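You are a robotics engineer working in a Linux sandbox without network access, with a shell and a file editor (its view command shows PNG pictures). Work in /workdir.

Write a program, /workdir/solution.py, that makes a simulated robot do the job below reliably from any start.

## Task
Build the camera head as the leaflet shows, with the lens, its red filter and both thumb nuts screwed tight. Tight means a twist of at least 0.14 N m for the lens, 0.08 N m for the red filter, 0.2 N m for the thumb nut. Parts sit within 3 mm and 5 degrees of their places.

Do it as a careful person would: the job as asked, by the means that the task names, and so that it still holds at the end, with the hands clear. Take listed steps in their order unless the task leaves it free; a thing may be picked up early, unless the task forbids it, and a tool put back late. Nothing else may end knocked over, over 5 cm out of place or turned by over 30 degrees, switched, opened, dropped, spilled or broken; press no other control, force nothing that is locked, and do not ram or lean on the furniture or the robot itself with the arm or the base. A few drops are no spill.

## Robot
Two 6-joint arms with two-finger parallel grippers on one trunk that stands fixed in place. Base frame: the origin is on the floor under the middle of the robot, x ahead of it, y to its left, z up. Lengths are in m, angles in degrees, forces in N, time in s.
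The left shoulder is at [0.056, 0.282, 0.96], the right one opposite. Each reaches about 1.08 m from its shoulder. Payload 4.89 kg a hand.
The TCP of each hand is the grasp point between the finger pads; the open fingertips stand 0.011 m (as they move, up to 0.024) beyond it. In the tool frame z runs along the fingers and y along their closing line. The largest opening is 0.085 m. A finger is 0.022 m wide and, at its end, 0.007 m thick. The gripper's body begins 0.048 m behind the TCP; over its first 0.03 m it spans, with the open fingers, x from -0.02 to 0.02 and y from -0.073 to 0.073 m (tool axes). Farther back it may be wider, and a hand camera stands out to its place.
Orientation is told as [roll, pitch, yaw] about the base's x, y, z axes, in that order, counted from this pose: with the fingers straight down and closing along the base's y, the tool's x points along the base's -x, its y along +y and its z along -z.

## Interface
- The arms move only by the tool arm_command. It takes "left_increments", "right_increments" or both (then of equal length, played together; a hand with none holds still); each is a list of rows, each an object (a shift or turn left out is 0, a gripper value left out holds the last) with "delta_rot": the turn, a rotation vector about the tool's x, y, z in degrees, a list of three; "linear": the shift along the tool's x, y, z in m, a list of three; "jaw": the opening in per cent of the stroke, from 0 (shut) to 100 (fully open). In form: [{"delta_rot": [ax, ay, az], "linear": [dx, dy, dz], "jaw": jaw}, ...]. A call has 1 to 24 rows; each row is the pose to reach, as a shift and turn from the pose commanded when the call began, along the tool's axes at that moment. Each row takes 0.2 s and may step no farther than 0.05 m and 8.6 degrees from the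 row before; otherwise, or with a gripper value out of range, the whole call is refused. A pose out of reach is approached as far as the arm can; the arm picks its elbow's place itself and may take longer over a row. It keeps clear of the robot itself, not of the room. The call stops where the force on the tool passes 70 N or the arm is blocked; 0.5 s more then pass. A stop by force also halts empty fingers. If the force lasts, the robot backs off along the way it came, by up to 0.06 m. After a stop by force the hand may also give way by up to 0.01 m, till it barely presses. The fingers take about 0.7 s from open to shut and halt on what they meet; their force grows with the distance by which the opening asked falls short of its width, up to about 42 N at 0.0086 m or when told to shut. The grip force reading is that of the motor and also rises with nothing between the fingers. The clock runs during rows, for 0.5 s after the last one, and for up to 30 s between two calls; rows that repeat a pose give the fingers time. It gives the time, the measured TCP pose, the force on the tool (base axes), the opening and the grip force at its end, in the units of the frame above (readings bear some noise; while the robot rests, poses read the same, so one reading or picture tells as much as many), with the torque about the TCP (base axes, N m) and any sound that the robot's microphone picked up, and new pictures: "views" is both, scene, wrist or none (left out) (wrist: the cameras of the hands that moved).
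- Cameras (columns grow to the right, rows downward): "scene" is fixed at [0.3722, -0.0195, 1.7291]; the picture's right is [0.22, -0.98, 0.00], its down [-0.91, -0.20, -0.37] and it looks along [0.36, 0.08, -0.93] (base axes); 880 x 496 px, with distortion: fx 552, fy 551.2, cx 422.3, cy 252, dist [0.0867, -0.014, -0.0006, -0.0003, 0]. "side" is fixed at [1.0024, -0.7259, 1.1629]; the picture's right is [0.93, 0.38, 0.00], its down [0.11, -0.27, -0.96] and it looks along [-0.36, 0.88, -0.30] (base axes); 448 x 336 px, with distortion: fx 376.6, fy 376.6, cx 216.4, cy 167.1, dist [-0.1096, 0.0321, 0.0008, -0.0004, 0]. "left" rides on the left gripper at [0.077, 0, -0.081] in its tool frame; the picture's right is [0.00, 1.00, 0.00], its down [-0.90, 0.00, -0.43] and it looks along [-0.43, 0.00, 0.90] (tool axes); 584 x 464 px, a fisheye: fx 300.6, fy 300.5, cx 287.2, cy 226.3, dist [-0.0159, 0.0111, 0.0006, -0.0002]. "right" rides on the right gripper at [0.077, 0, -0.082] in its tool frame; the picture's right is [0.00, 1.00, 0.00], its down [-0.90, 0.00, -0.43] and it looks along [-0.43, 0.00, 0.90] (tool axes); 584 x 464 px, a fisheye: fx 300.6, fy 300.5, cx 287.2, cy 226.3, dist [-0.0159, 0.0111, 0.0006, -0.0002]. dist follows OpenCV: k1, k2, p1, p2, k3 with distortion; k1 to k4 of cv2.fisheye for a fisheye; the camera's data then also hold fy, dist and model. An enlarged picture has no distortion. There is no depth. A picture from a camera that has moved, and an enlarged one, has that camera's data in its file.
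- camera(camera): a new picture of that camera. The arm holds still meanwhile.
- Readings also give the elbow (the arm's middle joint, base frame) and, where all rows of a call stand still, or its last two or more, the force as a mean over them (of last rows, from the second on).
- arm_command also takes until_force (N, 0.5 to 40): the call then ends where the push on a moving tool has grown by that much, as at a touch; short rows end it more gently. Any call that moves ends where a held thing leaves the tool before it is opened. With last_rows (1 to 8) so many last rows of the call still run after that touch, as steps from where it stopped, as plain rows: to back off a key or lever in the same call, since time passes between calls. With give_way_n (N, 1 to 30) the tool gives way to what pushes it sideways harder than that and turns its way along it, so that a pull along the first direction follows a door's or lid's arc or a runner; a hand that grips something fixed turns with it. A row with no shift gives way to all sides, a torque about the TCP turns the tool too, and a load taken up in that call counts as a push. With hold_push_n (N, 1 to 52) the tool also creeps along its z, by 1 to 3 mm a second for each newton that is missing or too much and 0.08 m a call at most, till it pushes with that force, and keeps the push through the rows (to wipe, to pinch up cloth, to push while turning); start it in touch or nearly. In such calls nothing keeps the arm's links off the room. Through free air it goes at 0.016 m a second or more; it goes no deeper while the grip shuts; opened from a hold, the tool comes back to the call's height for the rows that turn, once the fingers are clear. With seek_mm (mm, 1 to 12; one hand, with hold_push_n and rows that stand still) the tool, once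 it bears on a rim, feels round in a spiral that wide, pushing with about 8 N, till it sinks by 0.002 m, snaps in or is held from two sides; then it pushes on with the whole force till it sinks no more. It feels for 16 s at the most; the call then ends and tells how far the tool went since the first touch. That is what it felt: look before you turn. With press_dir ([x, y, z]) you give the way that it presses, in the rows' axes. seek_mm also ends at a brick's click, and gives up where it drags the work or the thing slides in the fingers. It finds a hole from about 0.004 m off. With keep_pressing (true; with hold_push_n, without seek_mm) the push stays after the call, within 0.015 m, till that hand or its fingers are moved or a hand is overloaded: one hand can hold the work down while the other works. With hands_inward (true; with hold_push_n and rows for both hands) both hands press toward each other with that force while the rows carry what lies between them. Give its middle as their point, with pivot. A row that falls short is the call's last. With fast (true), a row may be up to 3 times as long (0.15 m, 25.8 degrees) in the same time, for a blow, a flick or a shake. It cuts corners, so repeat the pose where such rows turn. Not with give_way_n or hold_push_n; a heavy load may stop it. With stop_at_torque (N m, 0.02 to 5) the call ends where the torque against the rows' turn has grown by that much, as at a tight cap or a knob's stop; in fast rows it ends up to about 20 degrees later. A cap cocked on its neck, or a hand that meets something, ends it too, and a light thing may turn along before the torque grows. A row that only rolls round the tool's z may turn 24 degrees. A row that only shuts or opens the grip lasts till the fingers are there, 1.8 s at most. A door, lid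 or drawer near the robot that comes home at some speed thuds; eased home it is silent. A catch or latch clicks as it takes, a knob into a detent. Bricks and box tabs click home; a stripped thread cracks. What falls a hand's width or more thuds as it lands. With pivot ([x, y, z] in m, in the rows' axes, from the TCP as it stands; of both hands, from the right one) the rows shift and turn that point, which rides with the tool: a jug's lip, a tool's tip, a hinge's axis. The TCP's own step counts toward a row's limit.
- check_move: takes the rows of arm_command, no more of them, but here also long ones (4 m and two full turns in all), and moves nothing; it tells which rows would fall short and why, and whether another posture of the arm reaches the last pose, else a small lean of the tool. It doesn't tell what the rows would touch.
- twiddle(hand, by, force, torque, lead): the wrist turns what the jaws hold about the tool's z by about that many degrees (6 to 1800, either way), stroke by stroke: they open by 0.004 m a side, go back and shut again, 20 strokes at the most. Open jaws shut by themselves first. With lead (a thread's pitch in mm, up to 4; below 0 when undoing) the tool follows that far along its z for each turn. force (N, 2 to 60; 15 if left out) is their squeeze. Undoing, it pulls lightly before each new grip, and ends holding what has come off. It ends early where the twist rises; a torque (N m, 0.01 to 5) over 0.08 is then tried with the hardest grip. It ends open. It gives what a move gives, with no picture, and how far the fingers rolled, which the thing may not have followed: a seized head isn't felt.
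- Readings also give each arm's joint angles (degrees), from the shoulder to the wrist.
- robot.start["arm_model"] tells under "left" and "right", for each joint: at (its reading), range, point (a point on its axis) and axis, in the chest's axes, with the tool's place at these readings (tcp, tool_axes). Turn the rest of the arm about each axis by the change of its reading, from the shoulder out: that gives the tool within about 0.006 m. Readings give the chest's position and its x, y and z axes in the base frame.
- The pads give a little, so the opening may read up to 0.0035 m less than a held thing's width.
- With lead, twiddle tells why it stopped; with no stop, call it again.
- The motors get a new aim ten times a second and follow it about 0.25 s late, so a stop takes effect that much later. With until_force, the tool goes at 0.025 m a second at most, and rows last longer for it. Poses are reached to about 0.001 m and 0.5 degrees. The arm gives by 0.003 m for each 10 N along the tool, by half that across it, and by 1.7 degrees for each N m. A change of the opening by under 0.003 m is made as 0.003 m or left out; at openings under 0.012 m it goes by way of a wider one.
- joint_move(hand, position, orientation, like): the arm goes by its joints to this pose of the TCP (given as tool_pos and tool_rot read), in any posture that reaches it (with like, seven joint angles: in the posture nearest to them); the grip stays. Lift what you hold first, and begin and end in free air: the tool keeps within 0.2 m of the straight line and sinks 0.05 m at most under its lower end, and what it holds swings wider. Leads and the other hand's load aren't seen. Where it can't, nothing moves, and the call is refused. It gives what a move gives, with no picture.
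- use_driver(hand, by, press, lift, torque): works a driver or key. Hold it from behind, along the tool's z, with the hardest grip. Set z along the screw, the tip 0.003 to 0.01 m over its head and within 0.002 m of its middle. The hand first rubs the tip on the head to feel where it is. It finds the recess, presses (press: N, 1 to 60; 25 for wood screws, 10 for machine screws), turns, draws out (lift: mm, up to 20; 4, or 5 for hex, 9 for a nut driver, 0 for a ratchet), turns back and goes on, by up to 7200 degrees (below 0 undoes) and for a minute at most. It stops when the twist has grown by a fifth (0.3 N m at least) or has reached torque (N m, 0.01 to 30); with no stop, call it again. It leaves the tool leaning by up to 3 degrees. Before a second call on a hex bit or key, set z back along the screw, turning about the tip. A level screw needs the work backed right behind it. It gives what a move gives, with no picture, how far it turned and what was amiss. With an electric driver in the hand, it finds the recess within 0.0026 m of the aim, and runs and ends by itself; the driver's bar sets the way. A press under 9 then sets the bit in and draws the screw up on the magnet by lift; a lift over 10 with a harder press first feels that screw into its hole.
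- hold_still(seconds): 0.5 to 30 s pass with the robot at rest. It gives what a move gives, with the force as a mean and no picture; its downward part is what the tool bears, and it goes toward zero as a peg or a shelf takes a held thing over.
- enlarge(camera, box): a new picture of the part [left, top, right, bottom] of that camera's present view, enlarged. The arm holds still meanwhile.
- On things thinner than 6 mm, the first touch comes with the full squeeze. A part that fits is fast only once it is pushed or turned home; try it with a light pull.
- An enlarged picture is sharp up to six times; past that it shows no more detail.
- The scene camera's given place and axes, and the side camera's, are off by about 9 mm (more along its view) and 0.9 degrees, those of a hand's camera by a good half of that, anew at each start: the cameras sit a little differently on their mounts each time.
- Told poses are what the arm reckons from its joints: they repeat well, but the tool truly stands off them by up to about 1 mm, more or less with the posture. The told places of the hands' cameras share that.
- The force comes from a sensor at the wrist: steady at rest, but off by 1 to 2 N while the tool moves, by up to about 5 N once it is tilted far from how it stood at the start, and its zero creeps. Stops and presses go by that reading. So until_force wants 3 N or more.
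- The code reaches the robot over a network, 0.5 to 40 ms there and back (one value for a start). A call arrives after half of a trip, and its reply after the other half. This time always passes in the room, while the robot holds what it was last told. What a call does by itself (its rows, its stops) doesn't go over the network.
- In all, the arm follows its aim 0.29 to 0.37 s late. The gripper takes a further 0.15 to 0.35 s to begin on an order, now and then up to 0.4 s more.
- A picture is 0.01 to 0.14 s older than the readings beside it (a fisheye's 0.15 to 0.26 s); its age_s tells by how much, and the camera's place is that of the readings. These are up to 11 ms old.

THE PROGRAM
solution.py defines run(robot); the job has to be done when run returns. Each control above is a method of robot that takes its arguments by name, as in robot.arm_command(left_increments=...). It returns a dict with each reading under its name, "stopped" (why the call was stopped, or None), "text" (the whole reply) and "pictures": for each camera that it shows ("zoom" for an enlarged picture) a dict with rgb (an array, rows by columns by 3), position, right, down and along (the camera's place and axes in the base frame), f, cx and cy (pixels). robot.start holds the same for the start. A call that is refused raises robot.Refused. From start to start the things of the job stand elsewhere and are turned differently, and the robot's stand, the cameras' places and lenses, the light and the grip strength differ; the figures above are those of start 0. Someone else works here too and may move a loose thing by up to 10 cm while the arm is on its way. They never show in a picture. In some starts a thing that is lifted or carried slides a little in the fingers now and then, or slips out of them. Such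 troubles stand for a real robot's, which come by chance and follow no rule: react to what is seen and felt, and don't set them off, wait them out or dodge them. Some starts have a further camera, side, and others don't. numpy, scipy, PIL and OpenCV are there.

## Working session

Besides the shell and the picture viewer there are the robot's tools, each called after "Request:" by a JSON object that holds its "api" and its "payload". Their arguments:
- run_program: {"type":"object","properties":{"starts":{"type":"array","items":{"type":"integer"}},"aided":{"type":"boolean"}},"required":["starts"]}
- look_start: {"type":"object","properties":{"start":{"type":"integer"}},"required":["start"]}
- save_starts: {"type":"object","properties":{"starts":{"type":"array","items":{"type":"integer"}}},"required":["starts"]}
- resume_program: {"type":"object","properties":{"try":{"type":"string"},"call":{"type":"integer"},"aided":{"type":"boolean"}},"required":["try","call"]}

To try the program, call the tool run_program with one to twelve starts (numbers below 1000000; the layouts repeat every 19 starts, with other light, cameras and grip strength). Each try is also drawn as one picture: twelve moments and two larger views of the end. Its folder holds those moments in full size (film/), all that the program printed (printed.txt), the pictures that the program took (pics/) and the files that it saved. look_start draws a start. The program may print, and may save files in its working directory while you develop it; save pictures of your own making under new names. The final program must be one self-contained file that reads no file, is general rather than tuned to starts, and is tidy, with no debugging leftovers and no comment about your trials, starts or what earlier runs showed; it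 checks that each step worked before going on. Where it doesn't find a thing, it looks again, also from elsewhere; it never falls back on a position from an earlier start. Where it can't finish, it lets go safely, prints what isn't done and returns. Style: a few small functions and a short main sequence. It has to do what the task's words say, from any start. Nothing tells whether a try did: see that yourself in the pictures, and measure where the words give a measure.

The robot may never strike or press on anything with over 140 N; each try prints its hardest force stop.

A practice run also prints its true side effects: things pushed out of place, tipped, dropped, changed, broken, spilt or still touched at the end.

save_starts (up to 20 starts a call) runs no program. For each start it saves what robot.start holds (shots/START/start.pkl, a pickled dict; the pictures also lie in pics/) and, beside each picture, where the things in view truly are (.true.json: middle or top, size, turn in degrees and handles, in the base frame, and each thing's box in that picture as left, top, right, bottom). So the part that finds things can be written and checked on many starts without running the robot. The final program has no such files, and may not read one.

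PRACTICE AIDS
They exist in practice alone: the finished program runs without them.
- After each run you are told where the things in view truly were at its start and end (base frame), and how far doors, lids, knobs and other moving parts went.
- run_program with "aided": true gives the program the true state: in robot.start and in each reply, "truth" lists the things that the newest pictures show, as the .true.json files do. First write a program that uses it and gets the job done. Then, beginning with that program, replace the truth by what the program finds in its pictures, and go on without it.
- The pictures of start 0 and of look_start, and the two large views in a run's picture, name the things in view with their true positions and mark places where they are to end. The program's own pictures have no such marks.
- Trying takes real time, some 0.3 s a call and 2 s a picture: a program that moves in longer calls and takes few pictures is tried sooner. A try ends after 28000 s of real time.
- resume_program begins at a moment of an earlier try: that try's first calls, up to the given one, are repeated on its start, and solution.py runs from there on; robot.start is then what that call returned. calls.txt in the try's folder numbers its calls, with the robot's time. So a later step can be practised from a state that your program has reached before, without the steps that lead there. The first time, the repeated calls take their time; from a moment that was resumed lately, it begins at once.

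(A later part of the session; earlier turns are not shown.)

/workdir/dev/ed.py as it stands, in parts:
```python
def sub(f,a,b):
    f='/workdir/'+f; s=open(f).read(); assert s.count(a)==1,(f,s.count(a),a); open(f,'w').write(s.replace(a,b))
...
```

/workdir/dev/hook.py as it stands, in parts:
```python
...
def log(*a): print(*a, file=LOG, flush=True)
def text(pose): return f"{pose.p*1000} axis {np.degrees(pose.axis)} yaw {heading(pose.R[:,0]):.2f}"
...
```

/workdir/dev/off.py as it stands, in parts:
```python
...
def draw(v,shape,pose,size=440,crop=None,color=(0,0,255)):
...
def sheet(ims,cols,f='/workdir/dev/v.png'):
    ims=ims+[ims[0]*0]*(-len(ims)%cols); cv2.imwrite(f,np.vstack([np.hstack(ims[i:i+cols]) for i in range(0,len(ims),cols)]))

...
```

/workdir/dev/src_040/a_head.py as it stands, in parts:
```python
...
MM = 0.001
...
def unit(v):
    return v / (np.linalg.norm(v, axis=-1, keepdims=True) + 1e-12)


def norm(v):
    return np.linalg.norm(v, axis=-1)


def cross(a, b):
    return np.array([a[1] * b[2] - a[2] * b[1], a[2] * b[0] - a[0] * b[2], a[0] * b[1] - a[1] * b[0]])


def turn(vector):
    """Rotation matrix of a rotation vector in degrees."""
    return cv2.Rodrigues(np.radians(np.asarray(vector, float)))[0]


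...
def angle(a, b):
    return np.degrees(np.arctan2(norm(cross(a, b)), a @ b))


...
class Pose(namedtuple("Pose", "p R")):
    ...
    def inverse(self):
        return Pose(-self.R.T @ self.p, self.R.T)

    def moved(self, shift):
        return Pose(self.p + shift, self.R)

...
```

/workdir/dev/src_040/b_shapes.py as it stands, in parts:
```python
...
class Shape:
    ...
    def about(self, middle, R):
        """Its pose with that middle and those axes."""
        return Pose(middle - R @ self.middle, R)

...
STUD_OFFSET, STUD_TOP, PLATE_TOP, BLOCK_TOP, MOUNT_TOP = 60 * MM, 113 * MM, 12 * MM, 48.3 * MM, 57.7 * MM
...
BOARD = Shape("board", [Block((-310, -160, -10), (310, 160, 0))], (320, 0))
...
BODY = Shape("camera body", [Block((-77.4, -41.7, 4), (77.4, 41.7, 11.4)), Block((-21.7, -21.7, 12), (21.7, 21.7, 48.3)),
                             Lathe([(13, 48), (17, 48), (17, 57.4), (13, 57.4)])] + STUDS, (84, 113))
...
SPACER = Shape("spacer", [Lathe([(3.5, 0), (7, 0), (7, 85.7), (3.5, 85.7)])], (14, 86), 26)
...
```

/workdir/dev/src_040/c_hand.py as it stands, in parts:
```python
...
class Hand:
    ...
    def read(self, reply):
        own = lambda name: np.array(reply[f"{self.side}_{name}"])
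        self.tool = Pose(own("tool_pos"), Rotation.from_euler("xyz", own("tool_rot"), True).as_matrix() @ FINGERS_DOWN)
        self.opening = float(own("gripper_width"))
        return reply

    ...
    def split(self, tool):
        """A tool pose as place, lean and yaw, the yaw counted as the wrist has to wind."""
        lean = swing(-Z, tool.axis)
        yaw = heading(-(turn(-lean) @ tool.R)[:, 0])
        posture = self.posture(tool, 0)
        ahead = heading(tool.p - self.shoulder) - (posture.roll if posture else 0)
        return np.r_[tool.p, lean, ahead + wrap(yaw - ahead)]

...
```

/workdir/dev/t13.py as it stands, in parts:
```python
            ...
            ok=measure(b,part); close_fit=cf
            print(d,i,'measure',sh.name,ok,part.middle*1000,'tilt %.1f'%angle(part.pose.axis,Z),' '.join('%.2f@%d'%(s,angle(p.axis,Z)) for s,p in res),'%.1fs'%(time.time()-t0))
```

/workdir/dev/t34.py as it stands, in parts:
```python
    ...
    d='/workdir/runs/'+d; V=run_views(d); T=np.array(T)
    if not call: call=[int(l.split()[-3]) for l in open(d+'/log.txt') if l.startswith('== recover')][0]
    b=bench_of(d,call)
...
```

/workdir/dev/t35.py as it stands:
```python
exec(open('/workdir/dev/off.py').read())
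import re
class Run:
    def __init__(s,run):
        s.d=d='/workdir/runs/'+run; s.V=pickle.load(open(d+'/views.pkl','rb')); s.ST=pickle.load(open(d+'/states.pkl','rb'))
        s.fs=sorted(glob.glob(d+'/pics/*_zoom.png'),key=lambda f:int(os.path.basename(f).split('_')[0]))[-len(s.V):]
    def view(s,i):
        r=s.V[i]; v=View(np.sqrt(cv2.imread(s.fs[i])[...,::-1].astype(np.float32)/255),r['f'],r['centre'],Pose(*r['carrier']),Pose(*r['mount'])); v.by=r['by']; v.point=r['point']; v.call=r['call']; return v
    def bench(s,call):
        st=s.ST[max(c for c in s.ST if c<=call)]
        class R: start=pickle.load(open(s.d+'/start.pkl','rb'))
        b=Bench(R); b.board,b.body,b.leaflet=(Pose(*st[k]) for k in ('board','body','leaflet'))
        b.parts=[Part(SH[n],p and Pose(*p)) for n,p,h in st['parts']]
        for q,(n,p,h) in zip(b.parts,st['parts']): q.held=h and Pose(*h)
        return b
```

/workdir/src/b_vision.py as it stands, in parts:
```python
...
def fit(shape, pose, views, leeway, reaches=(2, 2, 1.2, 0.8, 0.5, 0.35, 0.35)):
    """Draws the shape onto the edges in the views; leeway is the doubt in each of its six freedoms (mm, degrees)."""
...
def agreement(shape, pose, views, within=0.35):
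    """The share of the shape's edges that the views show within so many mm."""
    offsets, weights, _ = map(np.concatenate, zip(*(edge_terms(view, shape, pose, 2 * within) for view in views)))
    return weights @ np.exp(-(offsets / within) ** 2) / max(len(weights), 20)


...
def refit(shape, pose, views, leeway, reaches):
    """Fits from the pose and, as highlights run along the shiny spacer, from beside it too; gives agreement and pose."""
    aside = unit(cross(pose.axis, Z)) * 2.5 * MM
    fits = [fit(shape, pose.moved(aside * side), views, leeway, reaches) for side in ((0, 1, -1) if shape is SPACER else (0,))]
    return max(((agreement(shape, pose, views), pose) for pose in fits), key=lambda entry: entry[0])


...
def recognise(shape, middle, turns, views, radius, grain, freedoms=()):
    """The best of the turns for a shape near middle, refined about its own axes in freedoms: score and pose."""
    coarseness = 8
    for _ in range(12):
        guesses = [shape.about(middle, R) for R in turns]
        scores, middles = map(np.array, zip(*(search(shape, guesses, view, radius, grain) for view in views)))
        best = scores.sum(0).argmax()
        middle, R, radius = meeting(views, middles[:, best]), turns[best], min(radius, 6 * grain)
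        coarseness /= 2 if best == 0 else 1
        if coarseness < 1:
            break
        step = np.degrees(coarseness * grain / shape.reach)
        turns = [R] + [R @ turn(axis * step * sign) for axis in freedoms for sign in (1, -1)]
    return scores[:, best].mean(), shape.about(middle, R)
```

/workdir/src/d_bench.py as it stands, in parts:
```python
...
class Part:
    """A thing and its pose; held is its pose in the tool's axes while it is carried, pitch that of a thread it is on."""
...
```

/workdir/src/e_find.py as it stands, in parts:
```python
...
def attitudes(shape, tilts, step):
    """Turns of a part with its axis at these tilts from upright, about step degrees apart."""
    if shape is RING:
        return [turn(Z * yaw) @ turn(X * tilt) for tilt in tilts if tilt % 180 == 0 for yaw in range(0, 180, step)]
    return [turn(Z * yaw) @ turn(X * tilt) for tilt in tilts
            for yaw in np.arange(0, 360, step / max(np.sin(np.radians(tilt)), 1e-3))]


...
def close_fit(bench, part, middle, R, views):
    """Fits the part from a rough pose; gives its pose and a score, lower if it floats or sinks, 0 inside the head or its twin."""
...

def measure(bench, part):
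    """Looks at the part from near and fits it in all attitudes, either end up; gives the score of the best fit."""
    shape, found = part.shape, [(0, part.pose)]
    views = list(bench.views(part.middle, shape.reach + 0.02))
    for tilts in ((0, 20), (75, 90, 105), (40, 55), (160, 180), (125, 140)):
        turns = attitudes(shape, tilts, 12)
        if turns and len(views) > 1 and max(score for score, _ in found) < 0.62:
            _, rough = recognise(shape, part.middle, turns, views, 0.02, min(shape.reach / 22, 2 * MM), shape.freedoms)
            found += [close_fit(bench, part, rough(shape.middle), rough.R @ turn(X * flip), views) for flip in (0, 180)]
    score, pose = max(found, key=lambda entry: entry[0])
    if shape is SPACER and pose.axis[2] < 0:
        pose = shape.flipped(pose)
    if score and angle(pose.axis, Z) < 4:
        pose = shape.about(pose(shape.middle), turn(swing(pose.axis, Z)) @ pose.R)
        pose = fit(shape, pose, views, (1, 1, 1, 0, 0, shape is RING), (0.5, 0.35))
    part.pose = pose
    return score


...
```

View /workdir/dev/v.png

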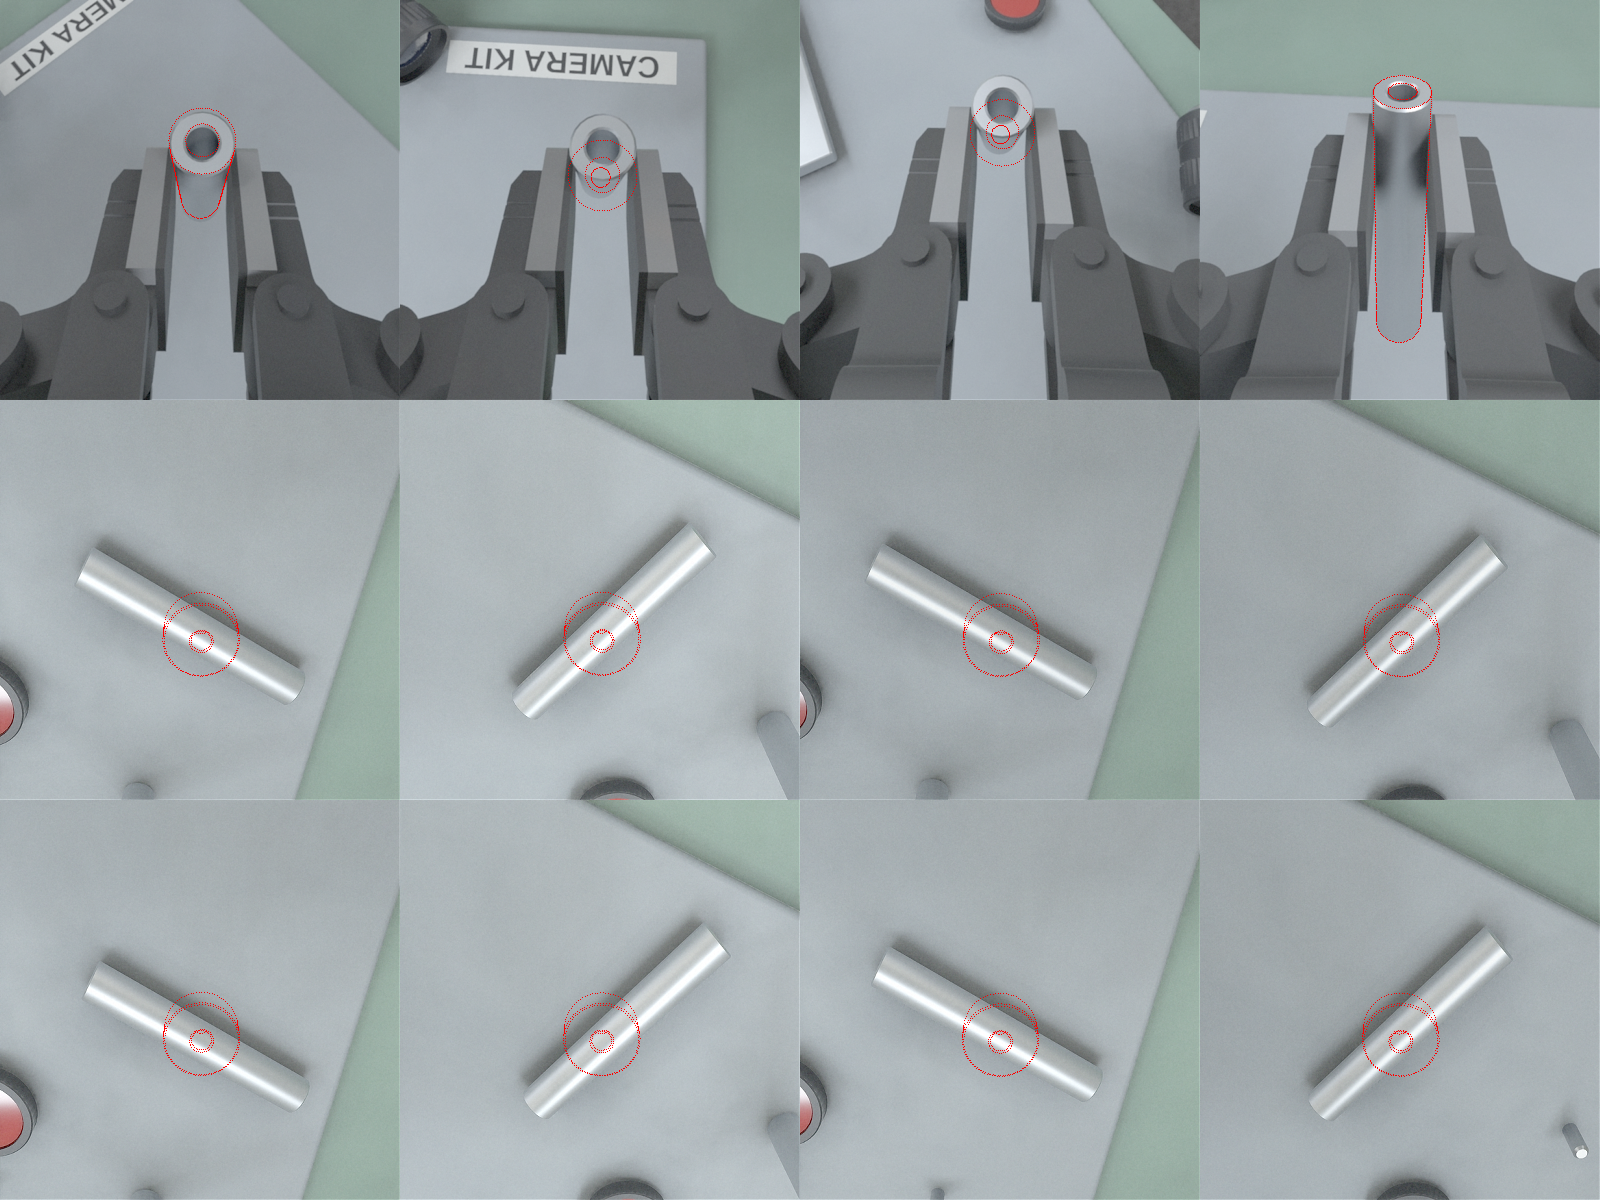

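```bash
cd /workdir; cat > dev/t37.py <<'E'
exec(open('/workdir/dev/t35.py').read())
r=Run('042_start100'); T=np.array([.570,.149,.757])
_m=meeting
def meeting(views,pts,*a):
    q=_m(views,pts,*a); print('     ',(pts*1000).round().tolist(),(q*1000).round()); return q
for i in (46,):
    views=[r.view(i),r.view(i+1)]; b=r.bench(views[0].call); part=Part(SPACER,SPACER.about(views[0].point,np.eye(3))); b.parts=[p for p in b.parts if p.shape is not SPACER]+[part]
    s,rough=recognise(SPACER,part.middle,attitudes(SPACER,(75,90,105),12),views,.02,2*MM,SPACER.freedoms); print(s,text(rough))
    print(close_fit(b,part,rough(SPACER.middle),rough.R,views))
    P=SPACER.about(T,turn(Z*(15+90))@turn(X*90))
    meeting=_m
    for yaw in (15,105,60,-30):
        P=SPACER.about(T,turn(Z*(yaw+90))@turn(X*90)); s,p=refit(SPACER,P,views,(3,1,3,1,5,0),(3,2,1.5,1,.7,.5,.35)); print(yaw,s,p(SPACER.middle)*1000,text(p))
E
python3 dev/t37.py
```

```text
      [[564.0, 144.0, 757.0], [562.0, 152.0, 757.0]] [568. 149. 738.]
      [[570.0, 147.0, 738.0], [570.0, 149.0, 738.0]] [571. 149. 733.]
      [[571.0, 147.0, 733.0], [577.0, 151.0, 733.0]] [576. 149. 728.]
      [[574.0, 145.0, 728.0], [580.0, 151.0, 728.0]] [580. 149. 717.]
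      [[574.0, 149.0, 717.0], [580.0, 151.0, 717.0]] [577. 150. 716.]
      [[577.0, 146.0, 716.0], [583.0, 150.0, 716.0]] [582. 148. 710.]
      [[578.0, 148.0, 710.0], [582.0, 150.0, 710.0]] [581. 150. 707.]
      [[587.0, 152.0, 707.0], [585.0, 152.0, 707.0]] [586. 152. 706.]
      [[588.0, 152.0, 706.0], [586.0, 152.0, 706.0]] [587. 152. 705.]
0.61216927 [596.16 109.47 705.19] axis [-11.91  56.04   0.  ] yaw -168.00
      [[586.0, 153.0, 705.0], [585.0, 152.0, 705.0]] [585. 152. 707.]
      [[586.0, 152.0, 707.0], [584.0, 151.0, 707.0]] [585. 151. 709.]
      [[586.0, 152.0, 709.0], [584.0, 151.0, 709.0]] [584. 152. 711.]
      [[584.0, 152.0, 711.0], [583.0, 151.0, 711.0]] [583. 151. 713.]
      [[584.0, 151.0, 713.0], [583.0, 151.0, 713.0]] [584. 151. 712.]
      [[584.0, 151.0, 712.0], [583.0, 151.0, 712.0]] [583. 151. 712.]
      [[584.0, 151.0, 712.0], [583.0, 151.0, 712.0]] [584. 151. 711.]
(np.float64(0.42504661928323406), Pose(p=array([0.59, 0.11, 0.71]), R=array([[-0.97, -0.01, -0.24],
       [-0.24,  0.02,  0.97],
       [ 0.  ,  1.  , -0.03]])))
15 0.0500430710117562 [571.36 146.53 757.02] [530.07 134.54 756.94] axis [55.02 15.98  0.1 ] yaw 106.19
105 0.5801822791164205 [570.59 148.74 756.55] [581.37 107.12 755.88] axis [-14.38  55.46   0.89] yaw -165.47
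60 0.10530882362704448 [567.49 150.2  757.34] [547.19 112.29 757.47] axis [27.04 50.51 -0.17] yaw 151.83
-30 0.09644835269953986 [569.89 149.34 757.04] [533.05 171.52 756.9 ] axis [ 49.08 -29.56   0.19] yaw 58.94
```

```bash
cd /workdir; python3 - <<'E'
exec(open('dev/ed.py').read())
sub('src/b_vision.py','''    coarseness = 8
''','''    coarseness, height = 8, middle[2]
''')
sub('src/b_vision.py','''        middle, R, radius = meeting(views, middles[:, best]), turns[best], min(radius, 6 * grain)
''','''        middle, R, radius = meeting(views, middles[:, best]), turns[best], min(radius, 6 * grain)
        if shape is SPACER or abs(middle[2] - height) > 0.05:  # a spacer's faint ends don't tell its depth
            middle = middles[:, best].mean(0)
''')
sub('src/e_find.py','''def measure(bench, part):''','''def resting_middle(bench, part, R):
    """Where the part's middle would be, were it turned to R and resting on table, board or base plate."""
    ground = bench.board.p[2] - 2 * BOARD.solids[0].half[2]
    for shape, pose, top in ((BOARD, bench.board, 0), (BODY, bench.body, PLATE_TOP)):
        if (abs(pose.inverse()(part.middle)) < shape.solids[0].half)[:2].all():
            ground = pose.p[2] + top
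    return np.r_[part.middle[:2], ground - ((part.shape.hull - part.shape.middle) @ R[2]).min()]


def measure(bench, part):''')
sub('src/e_find.py','((0, 20), (75, 90, 105), (40, 55), (160, 180), (125, 140))','((0, 20), (90, 75, 105), (40, 55), (160, 180), (125, 140))')
sub('src/e_find.py','''            _, rough = recognise(shape, part.middle, turns, views,''','''            middle = resting_middle(bench, part, turns[0]) if shape is SPACER else part.middle
            _, rough = recognise(shape, middle, turns, views,''')
E
cat > dev/t38.py <<'E'
exec(open('/workdir/dev/t35.py').read())
import ast
for run in sys.argv[1:]:
    r=Run(run); last=None; n=0; seen=set()
    for l in open(r.d+'/log.txt'):
        m=re.match(r'#\d+ view (\d+) views<measure',l)
        if m: last=int(m.group(1))
        if l.strip().startswith('measure spacer'):
            tr=ast.literal_eval(l[l.index('tilt'):].split(' ',2)[2].strip()) or [([.613,.181,.757],90,0)]
            i=last-1; pt=r.V[i]['point']; T,tilt,_=min(tr,key=lambda t:norm((np.array(t[0])-pt)[:2])); T=np.array(T); near=norm((T-pt)[:2])<.03
            key=tuple(np.round(pt/.012).astype(int))
            if key in seen or r.V[i]['by'][1]!='measure': continue
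            seen.add(key)
            if not near:
                n+=1
                if n%4: continue
            views=[r.view(i),r.view(i+1)]; b=r.bench(views[0].call); part=Part(SPACER,SPACER.about(pt,np.eye(3)))
            b.parts=[p for p in b.parts if p.shape is not SPACER]+[part]; b.views=lambda *a:views
            t0=time.time(); s=measure(b,part)
            print(run,i,'TRUE t%d'%tilt if near else 'false  ',(b.board.inverse()(pt)*1000).round(),'score %.2f'%s,'err',((part.middle-T)*1000).round(1) if near else '','tilt %.1f'%angle(part.pose.axis,Z),'%.0fs'%(time.time()-t0),flush=True)
E
(timeout 560 python3 dev/t38.py 042_start100 042_start105 042_start111 041_start113 > /tmp/a.out 2>&1 &); timeout 560 python3 dev/t38.py 042_start103 042_start108 042_start110 > /tmp/b.out 2>&1; sleep 5; cat /tmp/a.out /tmp/b.out
```

```text
042_start100 36 TRUE t0 [-170.   90.   43.] score 0.73 err [ 0.9 -0.4 -0.2] tilt 0.0 1s
042_start100 44 TRUE t0 [-238.   90.   43.] score 0.80 err [ 0.7 -0.3 -0.1] tilt 0.0 1s
042_start100 46 TRUE t90 [-253.    8.    7.] score 0.47 err [-0.8  0.  -1.1] tilt 89.7 7s
042_start100 58 false   [-226. -143.    7.] score 0.37 err  tilt 89.9 7s
042_start100 60 TRUE t90 [-257.   10.    7.] score 0.47 err [-2.  -1.5 -0.5] tilt 88.0 8s
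042_start100 88 TRUE t0 [-240.   90.   43.] score 0.74 err [ 0.9 -0.4 -0.6] tilt 0.0 1s
042_start100 103 TRUE t0 [62. 47. 43.] score 0.82 err [ 0.3 -0.2 -0.4] tilt 0.0 1s
042_start100 107 false   [187.  74.   7.] score 0.20 err  tilt 68.4 7s
042_start100 117 TRUE t0 [61. 52. 43.] score 0.78 err [ 0.1 -0.5  0.2] tilt 0.0 1s
042_start100 159 false   [-249. -143.    7.] score 0.36 err  tilt 88.5 6s
042_start100 171 TRUE t0 [60. 71.  7.] score 0.65 err [ 0.7 -0.5 -0.8] tilt 0.0 1s
042_start100 203 TRUE t90 [-245.   25.  -43.] score 0.27 err [ 0.7 -0.3  0.4] tilt 62.8 10s
042_start100 222 TRUE t0 [61. 52.  7.] score 0.77 err [ 0.  -0.5  0.4] tilt 0.0 34s
042_start100 308 TRUE t90 [-246.   21.  -34.] score 0.46 err [-3.6 -1.3  0.3] tilt 89.4 9s
042_start100 331 TRUE t90 [-246.   21.  -35.] score 0.43 err [-3.3 -1.6  0.4] tilt 89.8 8s
042_start100 401 false   [-133.    8.   43.] score 0.24 err  tilt 12.5 7s
042_start100 551 TRUE t0 [72. 52.  7.] score 0.23 err [  7.8  -9.2 -37.8] tilt 77.8 12s
042_start100 585 TRUE t90 [-257.   12.   -8.] score 0.49 err [-2.8 -0.7  0.7] tilt 87.4 8s
042_start100 592 false   [-210. -131.   43.] score 0.41 err  tilt 89.9 8s
042_start100 621 TRUE t90 [-252.   10.   -6.] score 0.50 err [-2.5 -0.9 -0. ] tilt 88.1 9s
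042_start105 36 TRUE t0 [-170.   90.   43.] score 0.69 err [ 0.3 -0.7 -0. ] tilt 0.0 2s
042_start105 39 TRUE t0 [-133.   65.   43.] score 0.69 err [ 0.3 -0.5 -1. ] tilt 0.0 2s
042_start105 51 TRUE t0 [-240.   90.   43.] score 0.72 err [ 1.   0.  -1.2] tilt 0.0 1s
042_start105 54 TRUE t0 [-105.   24.   43.] score 0.49 err [-0.1 -0.7 -1.1] tilt 0.0 6s
042_start111 36 TRUE t0 [-170.   90.   43.] score 0.23 err [13.7  8.6  2.6] tilt 22.6 6s
042_start111 39 TRUE t0 [-169.   40.   43.] score 0.32 err [16.5  8.9 -3.7] tilt 21.8 7s
042_start111 42 TRUE t0 [-161.   43.   43.] score 0.66 err [ 0.5  0.2 -0.4] tilt 0.0 1s
042_start111 54 TRUE t0 [-240.   90.   43.] score 0.67 err [ 0.2  0.6 -0.7] tilt 0.0 1s
042_start111 60 TRUE t90 [-193.   83.    7.] score 0.73 err [0.8 0.5 0. ] tilt 89.3 3s
042_start111 64 TRUE t0 [-180.  -50.   42.] score 0.68 err [-0.1  0.2 -0.4] tilt 0.0 1s
042_start103 36 TRUE t0 [-170.   90.   43.] score 0.74 err [-0.  -0.8 -0.1] tilt 0.0 1s
042_start103 42 TRUE t0 [-188.   80.   43.] score 0.65 err [-0.2 -1.  -0.2] tilt 0.0 1s
042_start103 48 TRUE t0 [-89.  68.  43.] score 0.78 err [-0.  -1.   0.2] tilt 0.0 1s
042_start103 60 TRUE t0 [-240.   90.   43.] score 0.78 err [ 0.2 -1.  -0.1] tilt 0.0 1s
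042_start103 66 TRUE t90 [-218.   26.    7.] score 0.50 err [-5.2 -4.6  1.2] tilt 88.3 7s
042_start103 70 false   [-25.  46.   7.] score 0.22 err  tilt 30.2 8s
042_start103 98 false   [ 309. -111.   43.] score 0.28 err  tilt 17.4 6s
042_start103 133 false   [-69.  45.  13.] score 0.36 err  tilt 0.0 8s
042_start103 182 TRUE t0 [60. 50. 43.] score 0.70 err [-0.3 -1.4  0.3] tilt 0.0 1s
042_start103 184 TRUE t0 [70. 46. 10.] score 0.79 err [-0.5 -1.3  0.3] tilt 0.0 1s
042_start103 191 false   [ 1. 43. 43.] score 0.33 err  tilt 83.5 6s
042_start103 309 TRUE t180 [-160. -110.   43.] score 0.74 err [-0.  -0.9  0.1] tilt 0.0 1s
042_start108 36 TRUE t0 [-170.   90.   43.] score 0.70 err [-0.2 -0.1 -0. ] tilt 0.0 1s
042_start108 39 TRUE t0 [-114.   78.   43.] score 0.69 err [-0.3  0.1  0.1] tilt 0.0 1s
042_start108 51 TRUE t0 [-240.   90.   43.] score 0.70 err [ 0.4  0.5 -0.3] tilt 0.0 1s
042_start108 57 TRUE t90 [-151.  -35.    7.] score 0.59 err [-0.2 -0.2 -0.6] tilt 89.8 8s
042_start108 61 TRUE t90 [-220.  -29.   43.] score 0.48 err [ 0.3  0.6 -0.5] tilt 89.3 7s
042_start108 66 TRUE t90 [-140.  -49.   41.] score 0.41 err [-4.7 -1.8 -1.8] tilt 85.9 10s
042_start108 69 TRUE t90 [-165.  -43.    7.] score 0.54 err [-5.5 -2.5  0.8] tilt 88.1 7s
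042_start108 83 TRUE t90 [-167.  -42.    7.] score 0.54 err [-5.4 -1.2 -0.1] tilt 88.5 7s
042_start108 85 TRUE t0 [72. 43.  7.] score 0.30 err [ -7.2 -13.9  -3. ] tilt 23.3 13s
042_start108 87 TRUE t0 [61. 52. 43.] score 0.81 err [ 0.3  0.5 -0.4] tilt 0.0 1s
042_start108 99 TRUE t90 [-162.  -39.   -6.] score 0.55 err [-4.6 -1.8 -0.9] tilt 89.4 7s
042_start108 111 false   [-69.  40.   7.] score 0.30 err  tilt 82.1 7s
042_start108 175 false   [ 12. 111.  43.] score 0.34 err  tilt 22.4 7s
042_start110 36 TRUE t0 [-170.   90.   43.] score 0.70 err [-0.3  0.8 -0.9] tilt 0.0 1s
042_start110 42 TRUE t90 [-195.   65.    7.] score 0.64 err [-0.1  0.6 -0.8] tilt 89.4 3s
042_start110 46 TRUE t0 [-242.   93.   43.] score 0.75 err [-0.2  0.4 -1. ] tilt 0.0 1s
042_start110 60 false   [-252. -143.    7.] score 0.33 err  tilt 90.0 7s
042_start110 76 false   [60. 45. 55.] score 0.21 err  tilt 86.0 7s
042_start110 86 TRUE t90 [-195.   65.    7.] score 0.63 err [-0.1  0.6 -0.3] tilt 89.3 3s
042_start110 122 TRUE t180 [-260.  -30.   80.] score 0.37 err [ 9.1 12.3 -3.9] tilt 20.7 5s
042_start110 127 TRUE t180 [-259.  -21.   43.] score 0.66 err [-0.6 -0.  -0.5] tilt 0.0 1s
042_start110 146 TRUE t90 [-159.   58.    7.] score 0.42 err [ 0.3 -0.3  0.3] tilt 88.8 8s
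042_start110 148 TRUE t90 [-162.   61.   -7.] score 0.44 err [ 0.1  0.3 -0.8] tilt 89.4 8s
042_start110 153 false   [-31.  81.   7.] score 0.33 err  tilt 76.2 8s
042_start110 165 TRUE t180 [60. 51. 43.] score 0.79 err [-0.2  0.4 -0.9] tilt 0.0 1s
042_start110 199 TRUE t0 [-180.  -50.   40.] score 0.71 err [-0.3  0.6 -1. ] tilt 0.0 1s
```

```bash
cd /workdir; grep -n "measure spacer" runs/042_start111/log.txt | head -5 | cut -c1-200;  grep -n "measure spacer" runs/042_start110/log.txt | grep "0.402, 0.11" | head -3| cut -c1-200; cat > dev/t39.py <<'E'
exec(open('/workdir/dev/t35.py').read())
ims=[]
for run,i in (('042_start111',36),('042_start111',39),('042_start103',66),('042_start108',69)):
    r=Run(run); views=[r.view(i),r.view(i+1)]; b=r.bench(views[0].call); part=Part(SPACER,SPACER.about(views[0].point,np.eye(3)))
    b.parts=[p for p in b.parts if p.shape is not SPACER]+[part]; b.views=lambda *a:views
    print(measure(b,part)); ims+=[draw(v,SPACER,part.pose,400) for v in views]
sheet(ims,4)
E
python3 dev/t39.py
```

```text
136:   measure spacer True [646.88 101.15 792.59] tilt 0.0 [([0.647, 0.101, 0.793], 0, -43.0), ([0.595, 0.148, 0.793], 0, -43.0)]
198:   measure spacer False [628.67  64.08 795.63] tilt 22.2 [([0.614, 0.057, 0.793], 0, -36.0), ([0.595, 0.148, 0.793], 0, -43.0)]
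213:   measure spacer True [614.51  57.24 792.61] tilt 0.0 [([0.614, 0.057, 0.793], 0, -36.0), ([0.595, 0.148, 0.793], 0, -43.0)]
286:   measure spacer True [595.17 148.56 792.34] tilt 0.0 [([0.785, -0.088, 0.805], 0, -19.0), ([0.595, 0.148, 0.793], 0, -43.0)]
349:   measure spacer False [692.99  15.56 776.89] tilt 36.8 [([0.785, -0.088, 0.805], 0, -19.0), ([0.625, 0.111, 0.757], 90, -143.0)]
1006:   measure spacer False [413.67 118.42 794.88] tilt 20.0 [([0.402, 0.11, 0.793], 180, -120.0), ([0.498, 0.187, 0.793], 0, -43.0)]
1043:   measure spacer False [512.66 206.15 741.  ] tilt 59.3 [([0.402, 0.11, 0.793], 180, -120.0), ([0.498, 0.187, 0.793], 0, -43.0)]
1056:   measure spacer True [401.38 109.95 792.51] tilt 0.0 [([0.402, 0.11, 0.793], 180, -120.0), ([0.498, 0.187, 0.793], 0, -43.0)]
0.2274090958580363
0.3211214389566481
0.49890511393640935
0.5449425063785562
```

View /workdir/dev/v.png

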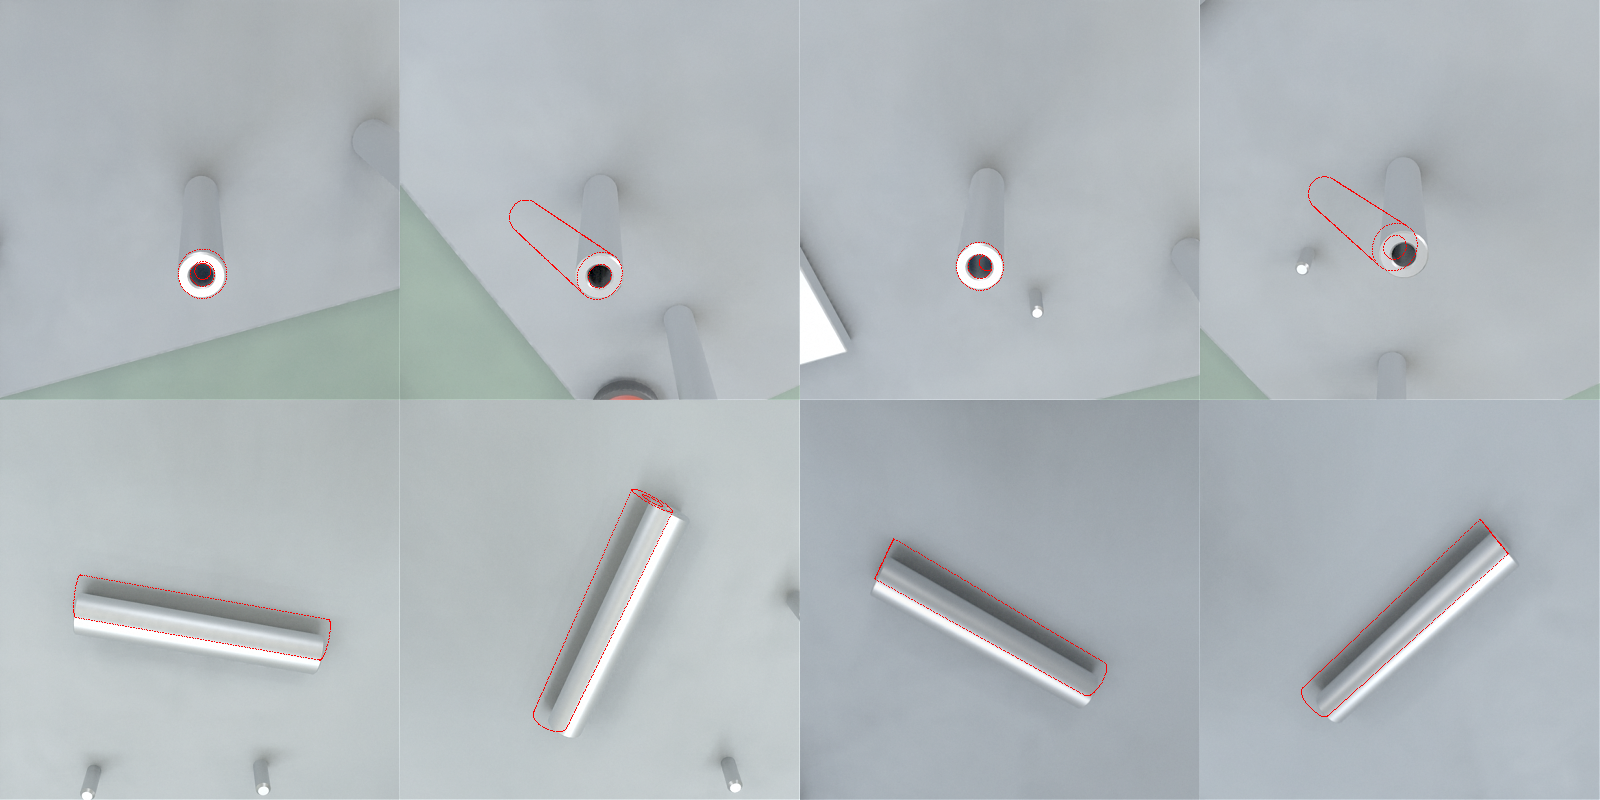

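```bash
cd /workdir; cat > dev/t40.py <<'E'
exec(open('/workdir/dev/t35.py').read())
import ast
CASES=[]
for run in sys.argv[1:]:
    r=Run(run); last=None; n=0; seen=set()
    for l in open(r.d+'/log.txt'):
        m=re.match(r'#\d+ view (\d+) views<measure',l)
        if m: last=int(m.group(1))
        if l.strip().startswith('measure spacer'):
            tr=ast.literal_eval(l[l.index('tilt'):].split(' ',2)[2].strip()) or [([.613,.181,.757],90,0)]
            i=last-1; pt=r.V[i]['point']; T,tilt,_=min(tr,key=lambda t:norm((np.array(t[0])-pt)[:2])); T=np.array(T); near=norm((T-pt)[:2])<.022
            key=tuple(np.round(pt/.012).astype(int))
            if key in seen or r.V[i]['by'][1]!='measure': continue
            seen.add(key)
            if not near:
                n+=1
                if n%3: continue
            views=[r.view(i),r.view(i+1)]; b=r.bench(views[0].call); part=Part(SPACER,SPACER.about(pt,np.eye(3)))
            b.parts=[p for p in b.parts if p.shape is not SPACER]+[part]
            o=''; t0=time.time()
            for tl,fr,lee in ((0,[],(3,3,1,0,0,0)),(90,[Y],(3,.5,3,.5,5,0))):
                turns=attitudes(SPACER,[tl],12)
                _,pose=recognise(SPACER,resting_middle(b,part,turns[0]),turns,views,.02,1*MM,fr)
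                aside=unit(cross(pose.axis,Z))*MM
                fits=[fit(SPACER,pose.moved(aside*k),views,lee,(1.5,1,.7,.5,.35,.35)) for k in ((0,) if tl==0 else (0,2.5,-2.5,5,-5,7.5,-7.5))]
                sc=sorted(((agreement(SPACER,f,views),k,f) for k,f in enumerate(fits)),key=lambda e:-e[0])
                o+=' | %d: %.2f'%(tl,sc[0][0])
                if near and tl==tilt%180: o+=' '+' '.join('%.2f:%s'%(s,((f(SPACER.middle)-T)*1000).round().astype(int)) for s,k,f in sc[:3])
            print(run[-3:],i,'TRUE t%d'%tilt if near else 'false  ',(b.board.inverse()(pt)*1000).round(),o,'%.0fs'%(time.time()-t0),flush=True)
E
(timeout 560 python3 dev/t40.py 042_start100 042_start105 042_start111 041_start113 > /tmp/a.out 2>&1 &); timeout 560 python3 dev/t40.py 042_start103 042_start108 042_start110 040_start113 > /tmp/b.out 2>&1; sleep 5; cat /tmp/a.out /tmp/b.out | sort -k3,4 -s
```

```text
100 36 TRUE t0 [-170.   90.   43.]  | 0: 0.74 0.74:[1 0 0] | 90: 0.19 2s
100 44 TRUE t0 [-238.   90.   43.]  | 0: 0.79 0.79:[1 0 0] | 90: 0.15 1s
100 88 TRUE t0 [-240.   90.   43.]  | 0: 0.74 0.74:[ 1  0 -1] | 90: 0.09 1s
100 103 TRUE t0 [62. 47. 43.]  | 0: 0.81 0.81:[0 0 0] | 90: 0.24 1s
100 117 TRUE t0 [61. 52. 43.]  | 0: 0.77 0.77:[0 0 0] | 90: 0.23 1s
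100 222 TRUE t0 [61. 52.  7.]  | 0: 0.85 0.85:[ 0 -1  0] | 90: 0.27 4s
100 551 TRUE t0 [72. 52.  7.]  | 0: 0.39 0.39:[ 2 -5  0] | 90: 0.20 1s
105 36 TRUE t0 [-170.   90.   43.]  | 0: 0.68 0.68:[ 0 -1  0] | 90: 0.08 1s
105 39 TRUE t0 [-133.   65.   43.]  | 0: 0.68 0.68:[ 0 -1 -1] | 90: 0.09 1s
105 51 TRUE t0 [-240.   90.   43.]  | 0: 0.70 0.70:[ 1  0 -1] | 90: 0.08 1s
105 54 TRUE t0 [-105.   24.   43.]  | 0: 0.72 0.72:[ 0 -1 -1] | 90: 0.11 1s
111 36 TRUE t0 [-170.   90.   43.]  | 0: 0.65 0.65:[0 0 0] | 90: 0.08 1s
111 39 TRUE t0 [-169.   40.   43.]  | 0: 0.62 0.62:[ 0  0 -1] | 90: 0.08 1s
111 42 TRUE t0 [-161.   43.   43.]  | 0: 0.62 0.62:[1 0 0] | 90: 0.08 1s
111 54 TRUE t0 [-240.   90.   43.]  | 0: 0.64 0.64:[ 0  1 -1] | 90: 0.09 1s
111 64 TRUE t0 [-180.  -50.   42.]  | 0: 0.67 0.67:[0 0 0] | 90: 0.07 1s
103 36 TRUE t0 [-170.   90.   43.]  | 0: 0.73 0.73:[ 0 -1  0] | 90: 0.12 1s
103 42 TRUE t0 [-188.   80.   43.]  | 0: 0.65 0.65:[ 0 -1  0] | 90: 0.09 1s
103 48 TRUE t0 [-89.  68.  43.]  | 0: 0.78 0.78:[ 0 -1  0] | 90: 0.35 1s
103 60 TRUE t0 [-240.   90.   43.]  | 0: 0.78 0.78:[ 0 -1  0] | 90: 0.07 1s
103 182 TRUE t0 [60. 50. 43.]  | 0: 0.71 0.71:[ 0 -1  0] | 90: 0.23 1s
103 184 TRUE t0 [70. 46. 10.]  | 0: 0.78 0.78:[-1 -1  0] | 90: 0.25 1s
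108 36 TRUE t0 [-170.   90.   43.]  | 0: 0.69 0.69:[0 0 0] | 90: 0.08 1s
108 39 TRUE t0 [-114.   78.   43.]  | 0: 0.68 0.68:[0 0 0] | 90: 0.09 1s
108 51 TRUE t0 [-240.   90.   43.]  | 0: 0.70 0.70:[0 1 0] | 90: 0.08 1s
108 85 TRUE t0 [72. 43.  7.]  | 0: 0.84 0.84:[0 0 0] | 90: 0.25 1s
108 87 TRUE t0 [61. 52. 43.]  | 0: 0.79 0.79:[0 0 0] | 90: 0.27 1s
110 36 TRUE t0 [-170.   90.   43.]  | 0: 0.70 0.70:[ 0  1 -1] | 90: 0.09 1s
110 46 TRUE t0 [-242.   93.   43.]  | 0: 0.75 0.75:[ 0  0 -1] | 90: 0.15 1s
110 199 TRUE t0 [-180.  -50.   40.]  | 0: 0.70 0.70:[ 0  1 -1] | 90: 0.08 1s
103 309 TRUE t180 [-160. -110.   43.]  | 0: 0.74 0.74:[ 0 -1  0] | 90: 0.17 1s
110 122 TRUE t180 [-260.  -30.   80.]  | 0: 0.59 0.59:[ 0  0 -1] | 90: 0.04 1s
110 127 TRUE t180 [-259.  -21.   43.]  | 0: 0.65 0.65:[-1  0  0] | 90: 0.11 1s
110 165 TRUE t180 [60. 51. 43.]  | 0: 0.79 0.79:[ 0  0 -1] | 90: 0.23 1s
100 46 TRUE t90 [-253.    8.    7.]  | 0: 0.14 | 90: 0.49 0.49:[-1  0 -1] 0.47:[-5 -2  0] 0.42:[-4 -1  0] 1s
100 60 TRUE t90 [-257.   10.    7.]  | 0: 0.13 | 90: 0.63 0.63:[0 0 0] 0.50:[-2  0  0] 0.38:[-4 -1  0] 1s
100 203 TRUE t90 [-245.   25.  -43.]  | 0: 0.18 | 90: 0.66 0.66:[ 1 -1  0] 0.36:[-3 -3  1] 0.31:[-1 -2  0] 1s
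100 308 TRUE t90 [-246.   21.  -34.]  | 0: 0.13 | 90: 0.46 0.46:[-4 -1  0] 0.44:[-1  0 -1] 0.43:[1 0 0] 1s
100 331 TRUE t90 [-246.   21.  -35.]  | 0: 0.11 | 90: 0.43 0.43:[-1  0  0] 0.41:[-3 -1  0] 0.39:[1 0 0] 1s
100 585 TRUE t90 [-257.   12.   -8.]  | 0: 0.08 | 90: 0.42 0.42:[-5 -1  0] 0.36:[0 0 0] 0.33:[-3 -1  0] 1s
100 621 TRUE t90 [-252.   10.   -6.]  | 0: 0.07 | 90: 0.49 0.49:[-5 -2  0] 0.38:[ 0 -1 -1] 0.36:[2 0 0] 1s
111 60 TRUE t90 [-193.   83.    7.]  | 0: 0.06 | 90: 0.75 0.75:[1 1 0] 0.43:[-4 -3  1] 0.41:[2 2 1] 1s
103 66 TRUE t90 [-218.   26.    7.]  | 0: 0.08 | 90: 0.61 0.61:[ 0 -1  0] 0.50:[-5 -5  1] 0.47:[-3 -3  1] 1s
108 57 TRUE t90 [-151.  -35.    7.]  | 0: 0.07 | 90: 0.60 0.60:[ 0  0 -1] 0.42:[-3  3  1] 0.35:[-6  7  2] 1s
108 69 TRUE t90 [-165.  -43.    7.]  | 0: 0.04 | 90: 0.56 0.56:[-5 -1  0] 0.53:[-3  0  0] 0.51:[0 0 0] 1s
108 83 TRUE t90 [-167.  -42.    7.]  | 0: 0.04 | 90: 0.56 0.56:[-6 -1  0] 0.50:[0 0 0] 0.36:[-4 -1  0] 1s
108 99 TRUE t90 [-162.  -39.   -6.]  | 0: 0.05 | 90: 0.54 0.54:[-5 -1  0] 0.48:[0 0 0] 0.39:[-3 -1  0] 1s
110 42 TRUE t90 [-195.   65.    7.]  | 0: 0.12 | 90: 0.45 0.45:[-5 -3  1] 0.40:[-2 -1  0] 0.34:[ 0  1 -1] 1s
110 86 TRUE t90 [-195.   65.    7.]  | 0: 0.12 | 90: 0.46 0.46:[-5 -3  1] 0.43:[ 0  0 -1] 0.33:[-3 -1 -1] 1s
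110 146 TRUE t90 [-159.   58.    7.]  | 0: 0.07 | 90: 0.53 0.53:[0 0 0] 0.51:[-3 -3  2] 0.43:[-4 -4  0] 1s
110 148 TRUE t90 [-162.   61.   -7.]  | 0: 0.06 | 90: 0.56 0.56:[ 0  0 -1] 0.48:[-3 -2  1] 0.43:[-4 -4 -1] 1s
113 84 TRUE t90 [-210.   37.   43.]  | 0: 0.07 | 90: 0.53 0.53:[ 0  0 -1] 0.48:[-2  3  0] 0.40:[-2  2  1] 1s
113 87 TRUE t90 [-212.   28.    7.]  | 0: 0.07 | 90: 0.35 0.35:[-1  2  0] 0.28:[0 0 0] 0.23:[ 2 -1  0] 1s
113 93 TRUE t90 [-212.   20.   43.]  | 0: 0.07 | 90: 0.42 0.42:[-5  0  1] 0.42:[-5  0  0] 0.42:[-2 -2 -1] 1s
113 151 TRUE t90 [-207.    8.   43.]  | 0: 0.10 | 90: 0.44 0.44:[-6 -1  1] 0.43:[-5  0  1] 0.42:[-3 -2  0] 1s
103 68 false   [ -43. -112.   43.]  | 0: 0.16 | 90: 0.20 1s
103 189 false   [ 57. 219.   7.]  | 0: 0.14 | 90: 0.09 1s
110 102 false   [ 287. -103.   43.]  | 0: 0.08 | 90: 0.16 1s
108 66 false   [-140.  -49.   41.]  | 0: 0.06 | 90: 0.51 1s
113 81 false   [-141.   66.   43.]  | 0: 0.04 | 90: 0.08 1s
103 84 false   [-186.   90.   43.]  | 0: 0.03 | 90: 0.05 1s
113 137 false   [-196.    8.   43.]  | 0: 0.14 | 90: 0.40 1s
113 5 false   [-203. -114.   43.]  | 0: 0.31 | 90: 0.41 1s
100 592 false   [-210. -131.   43.]  | 0: 0.18 | 90: 0.42 1s
113 107 false   [-219. -143.   43.]  | 0: 0.20 | 90: 0.43 1s
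113 19 false   [-222.   10.   43.]  | 0: 0.06 | 90: 0.42 1s
110 72 false   [-227. -144.    7.]  | 0: 0.10 | 90: 0.41 1s
100 159 false   [-249. -143.    7.]  | 0: 0.21 | 90: 0.41 1s
100 445 false   [-249. -138.  -17.]  | 0: 0.23 | 90: 0.47 1s
100 252 false   [-251. -143.    7.]  | 0: 0.22 | 90: 0.44 1s
103 266 false   [-252. -143.    7.]  | 0: 0.21 | 90: 0.41 1s
110 153 false   [-31.  81.   7.]  | 0: 0.12 | 90: 0.31 1s
108 161 false   [-38.  57.  43.]  | 0: 0.14 | 90: 0.21 1s
100 137 false   [-59.  46.  55.]  | 0: 0.24 | 90: 0.29 1s
103 100 false   [-60.  45.  55.]  | 0: 0.19 | 90: 0.35 1s
110 185 false   [-60.  45.  55.]  | 0: 0.15 | 90: 0.36 1s
103 133 false   [-69.  45.  13.]  | 0: 0.31 | 90: 0.20 1s
108 111 false   [-69.  40.   7.]  | 0: 0.33 | 90: 0.25 1s
100 76 false   [61. 46. 55.]  | 0: 0.34 | 90: 0.25 1s
100 56 false   [71. 43.  7.]  | 0: 0.21 | 90: 0.13 1s
110 58 false   [71. 40.  7.]  | 0: 0.35 | 90: 0.25 1s
```

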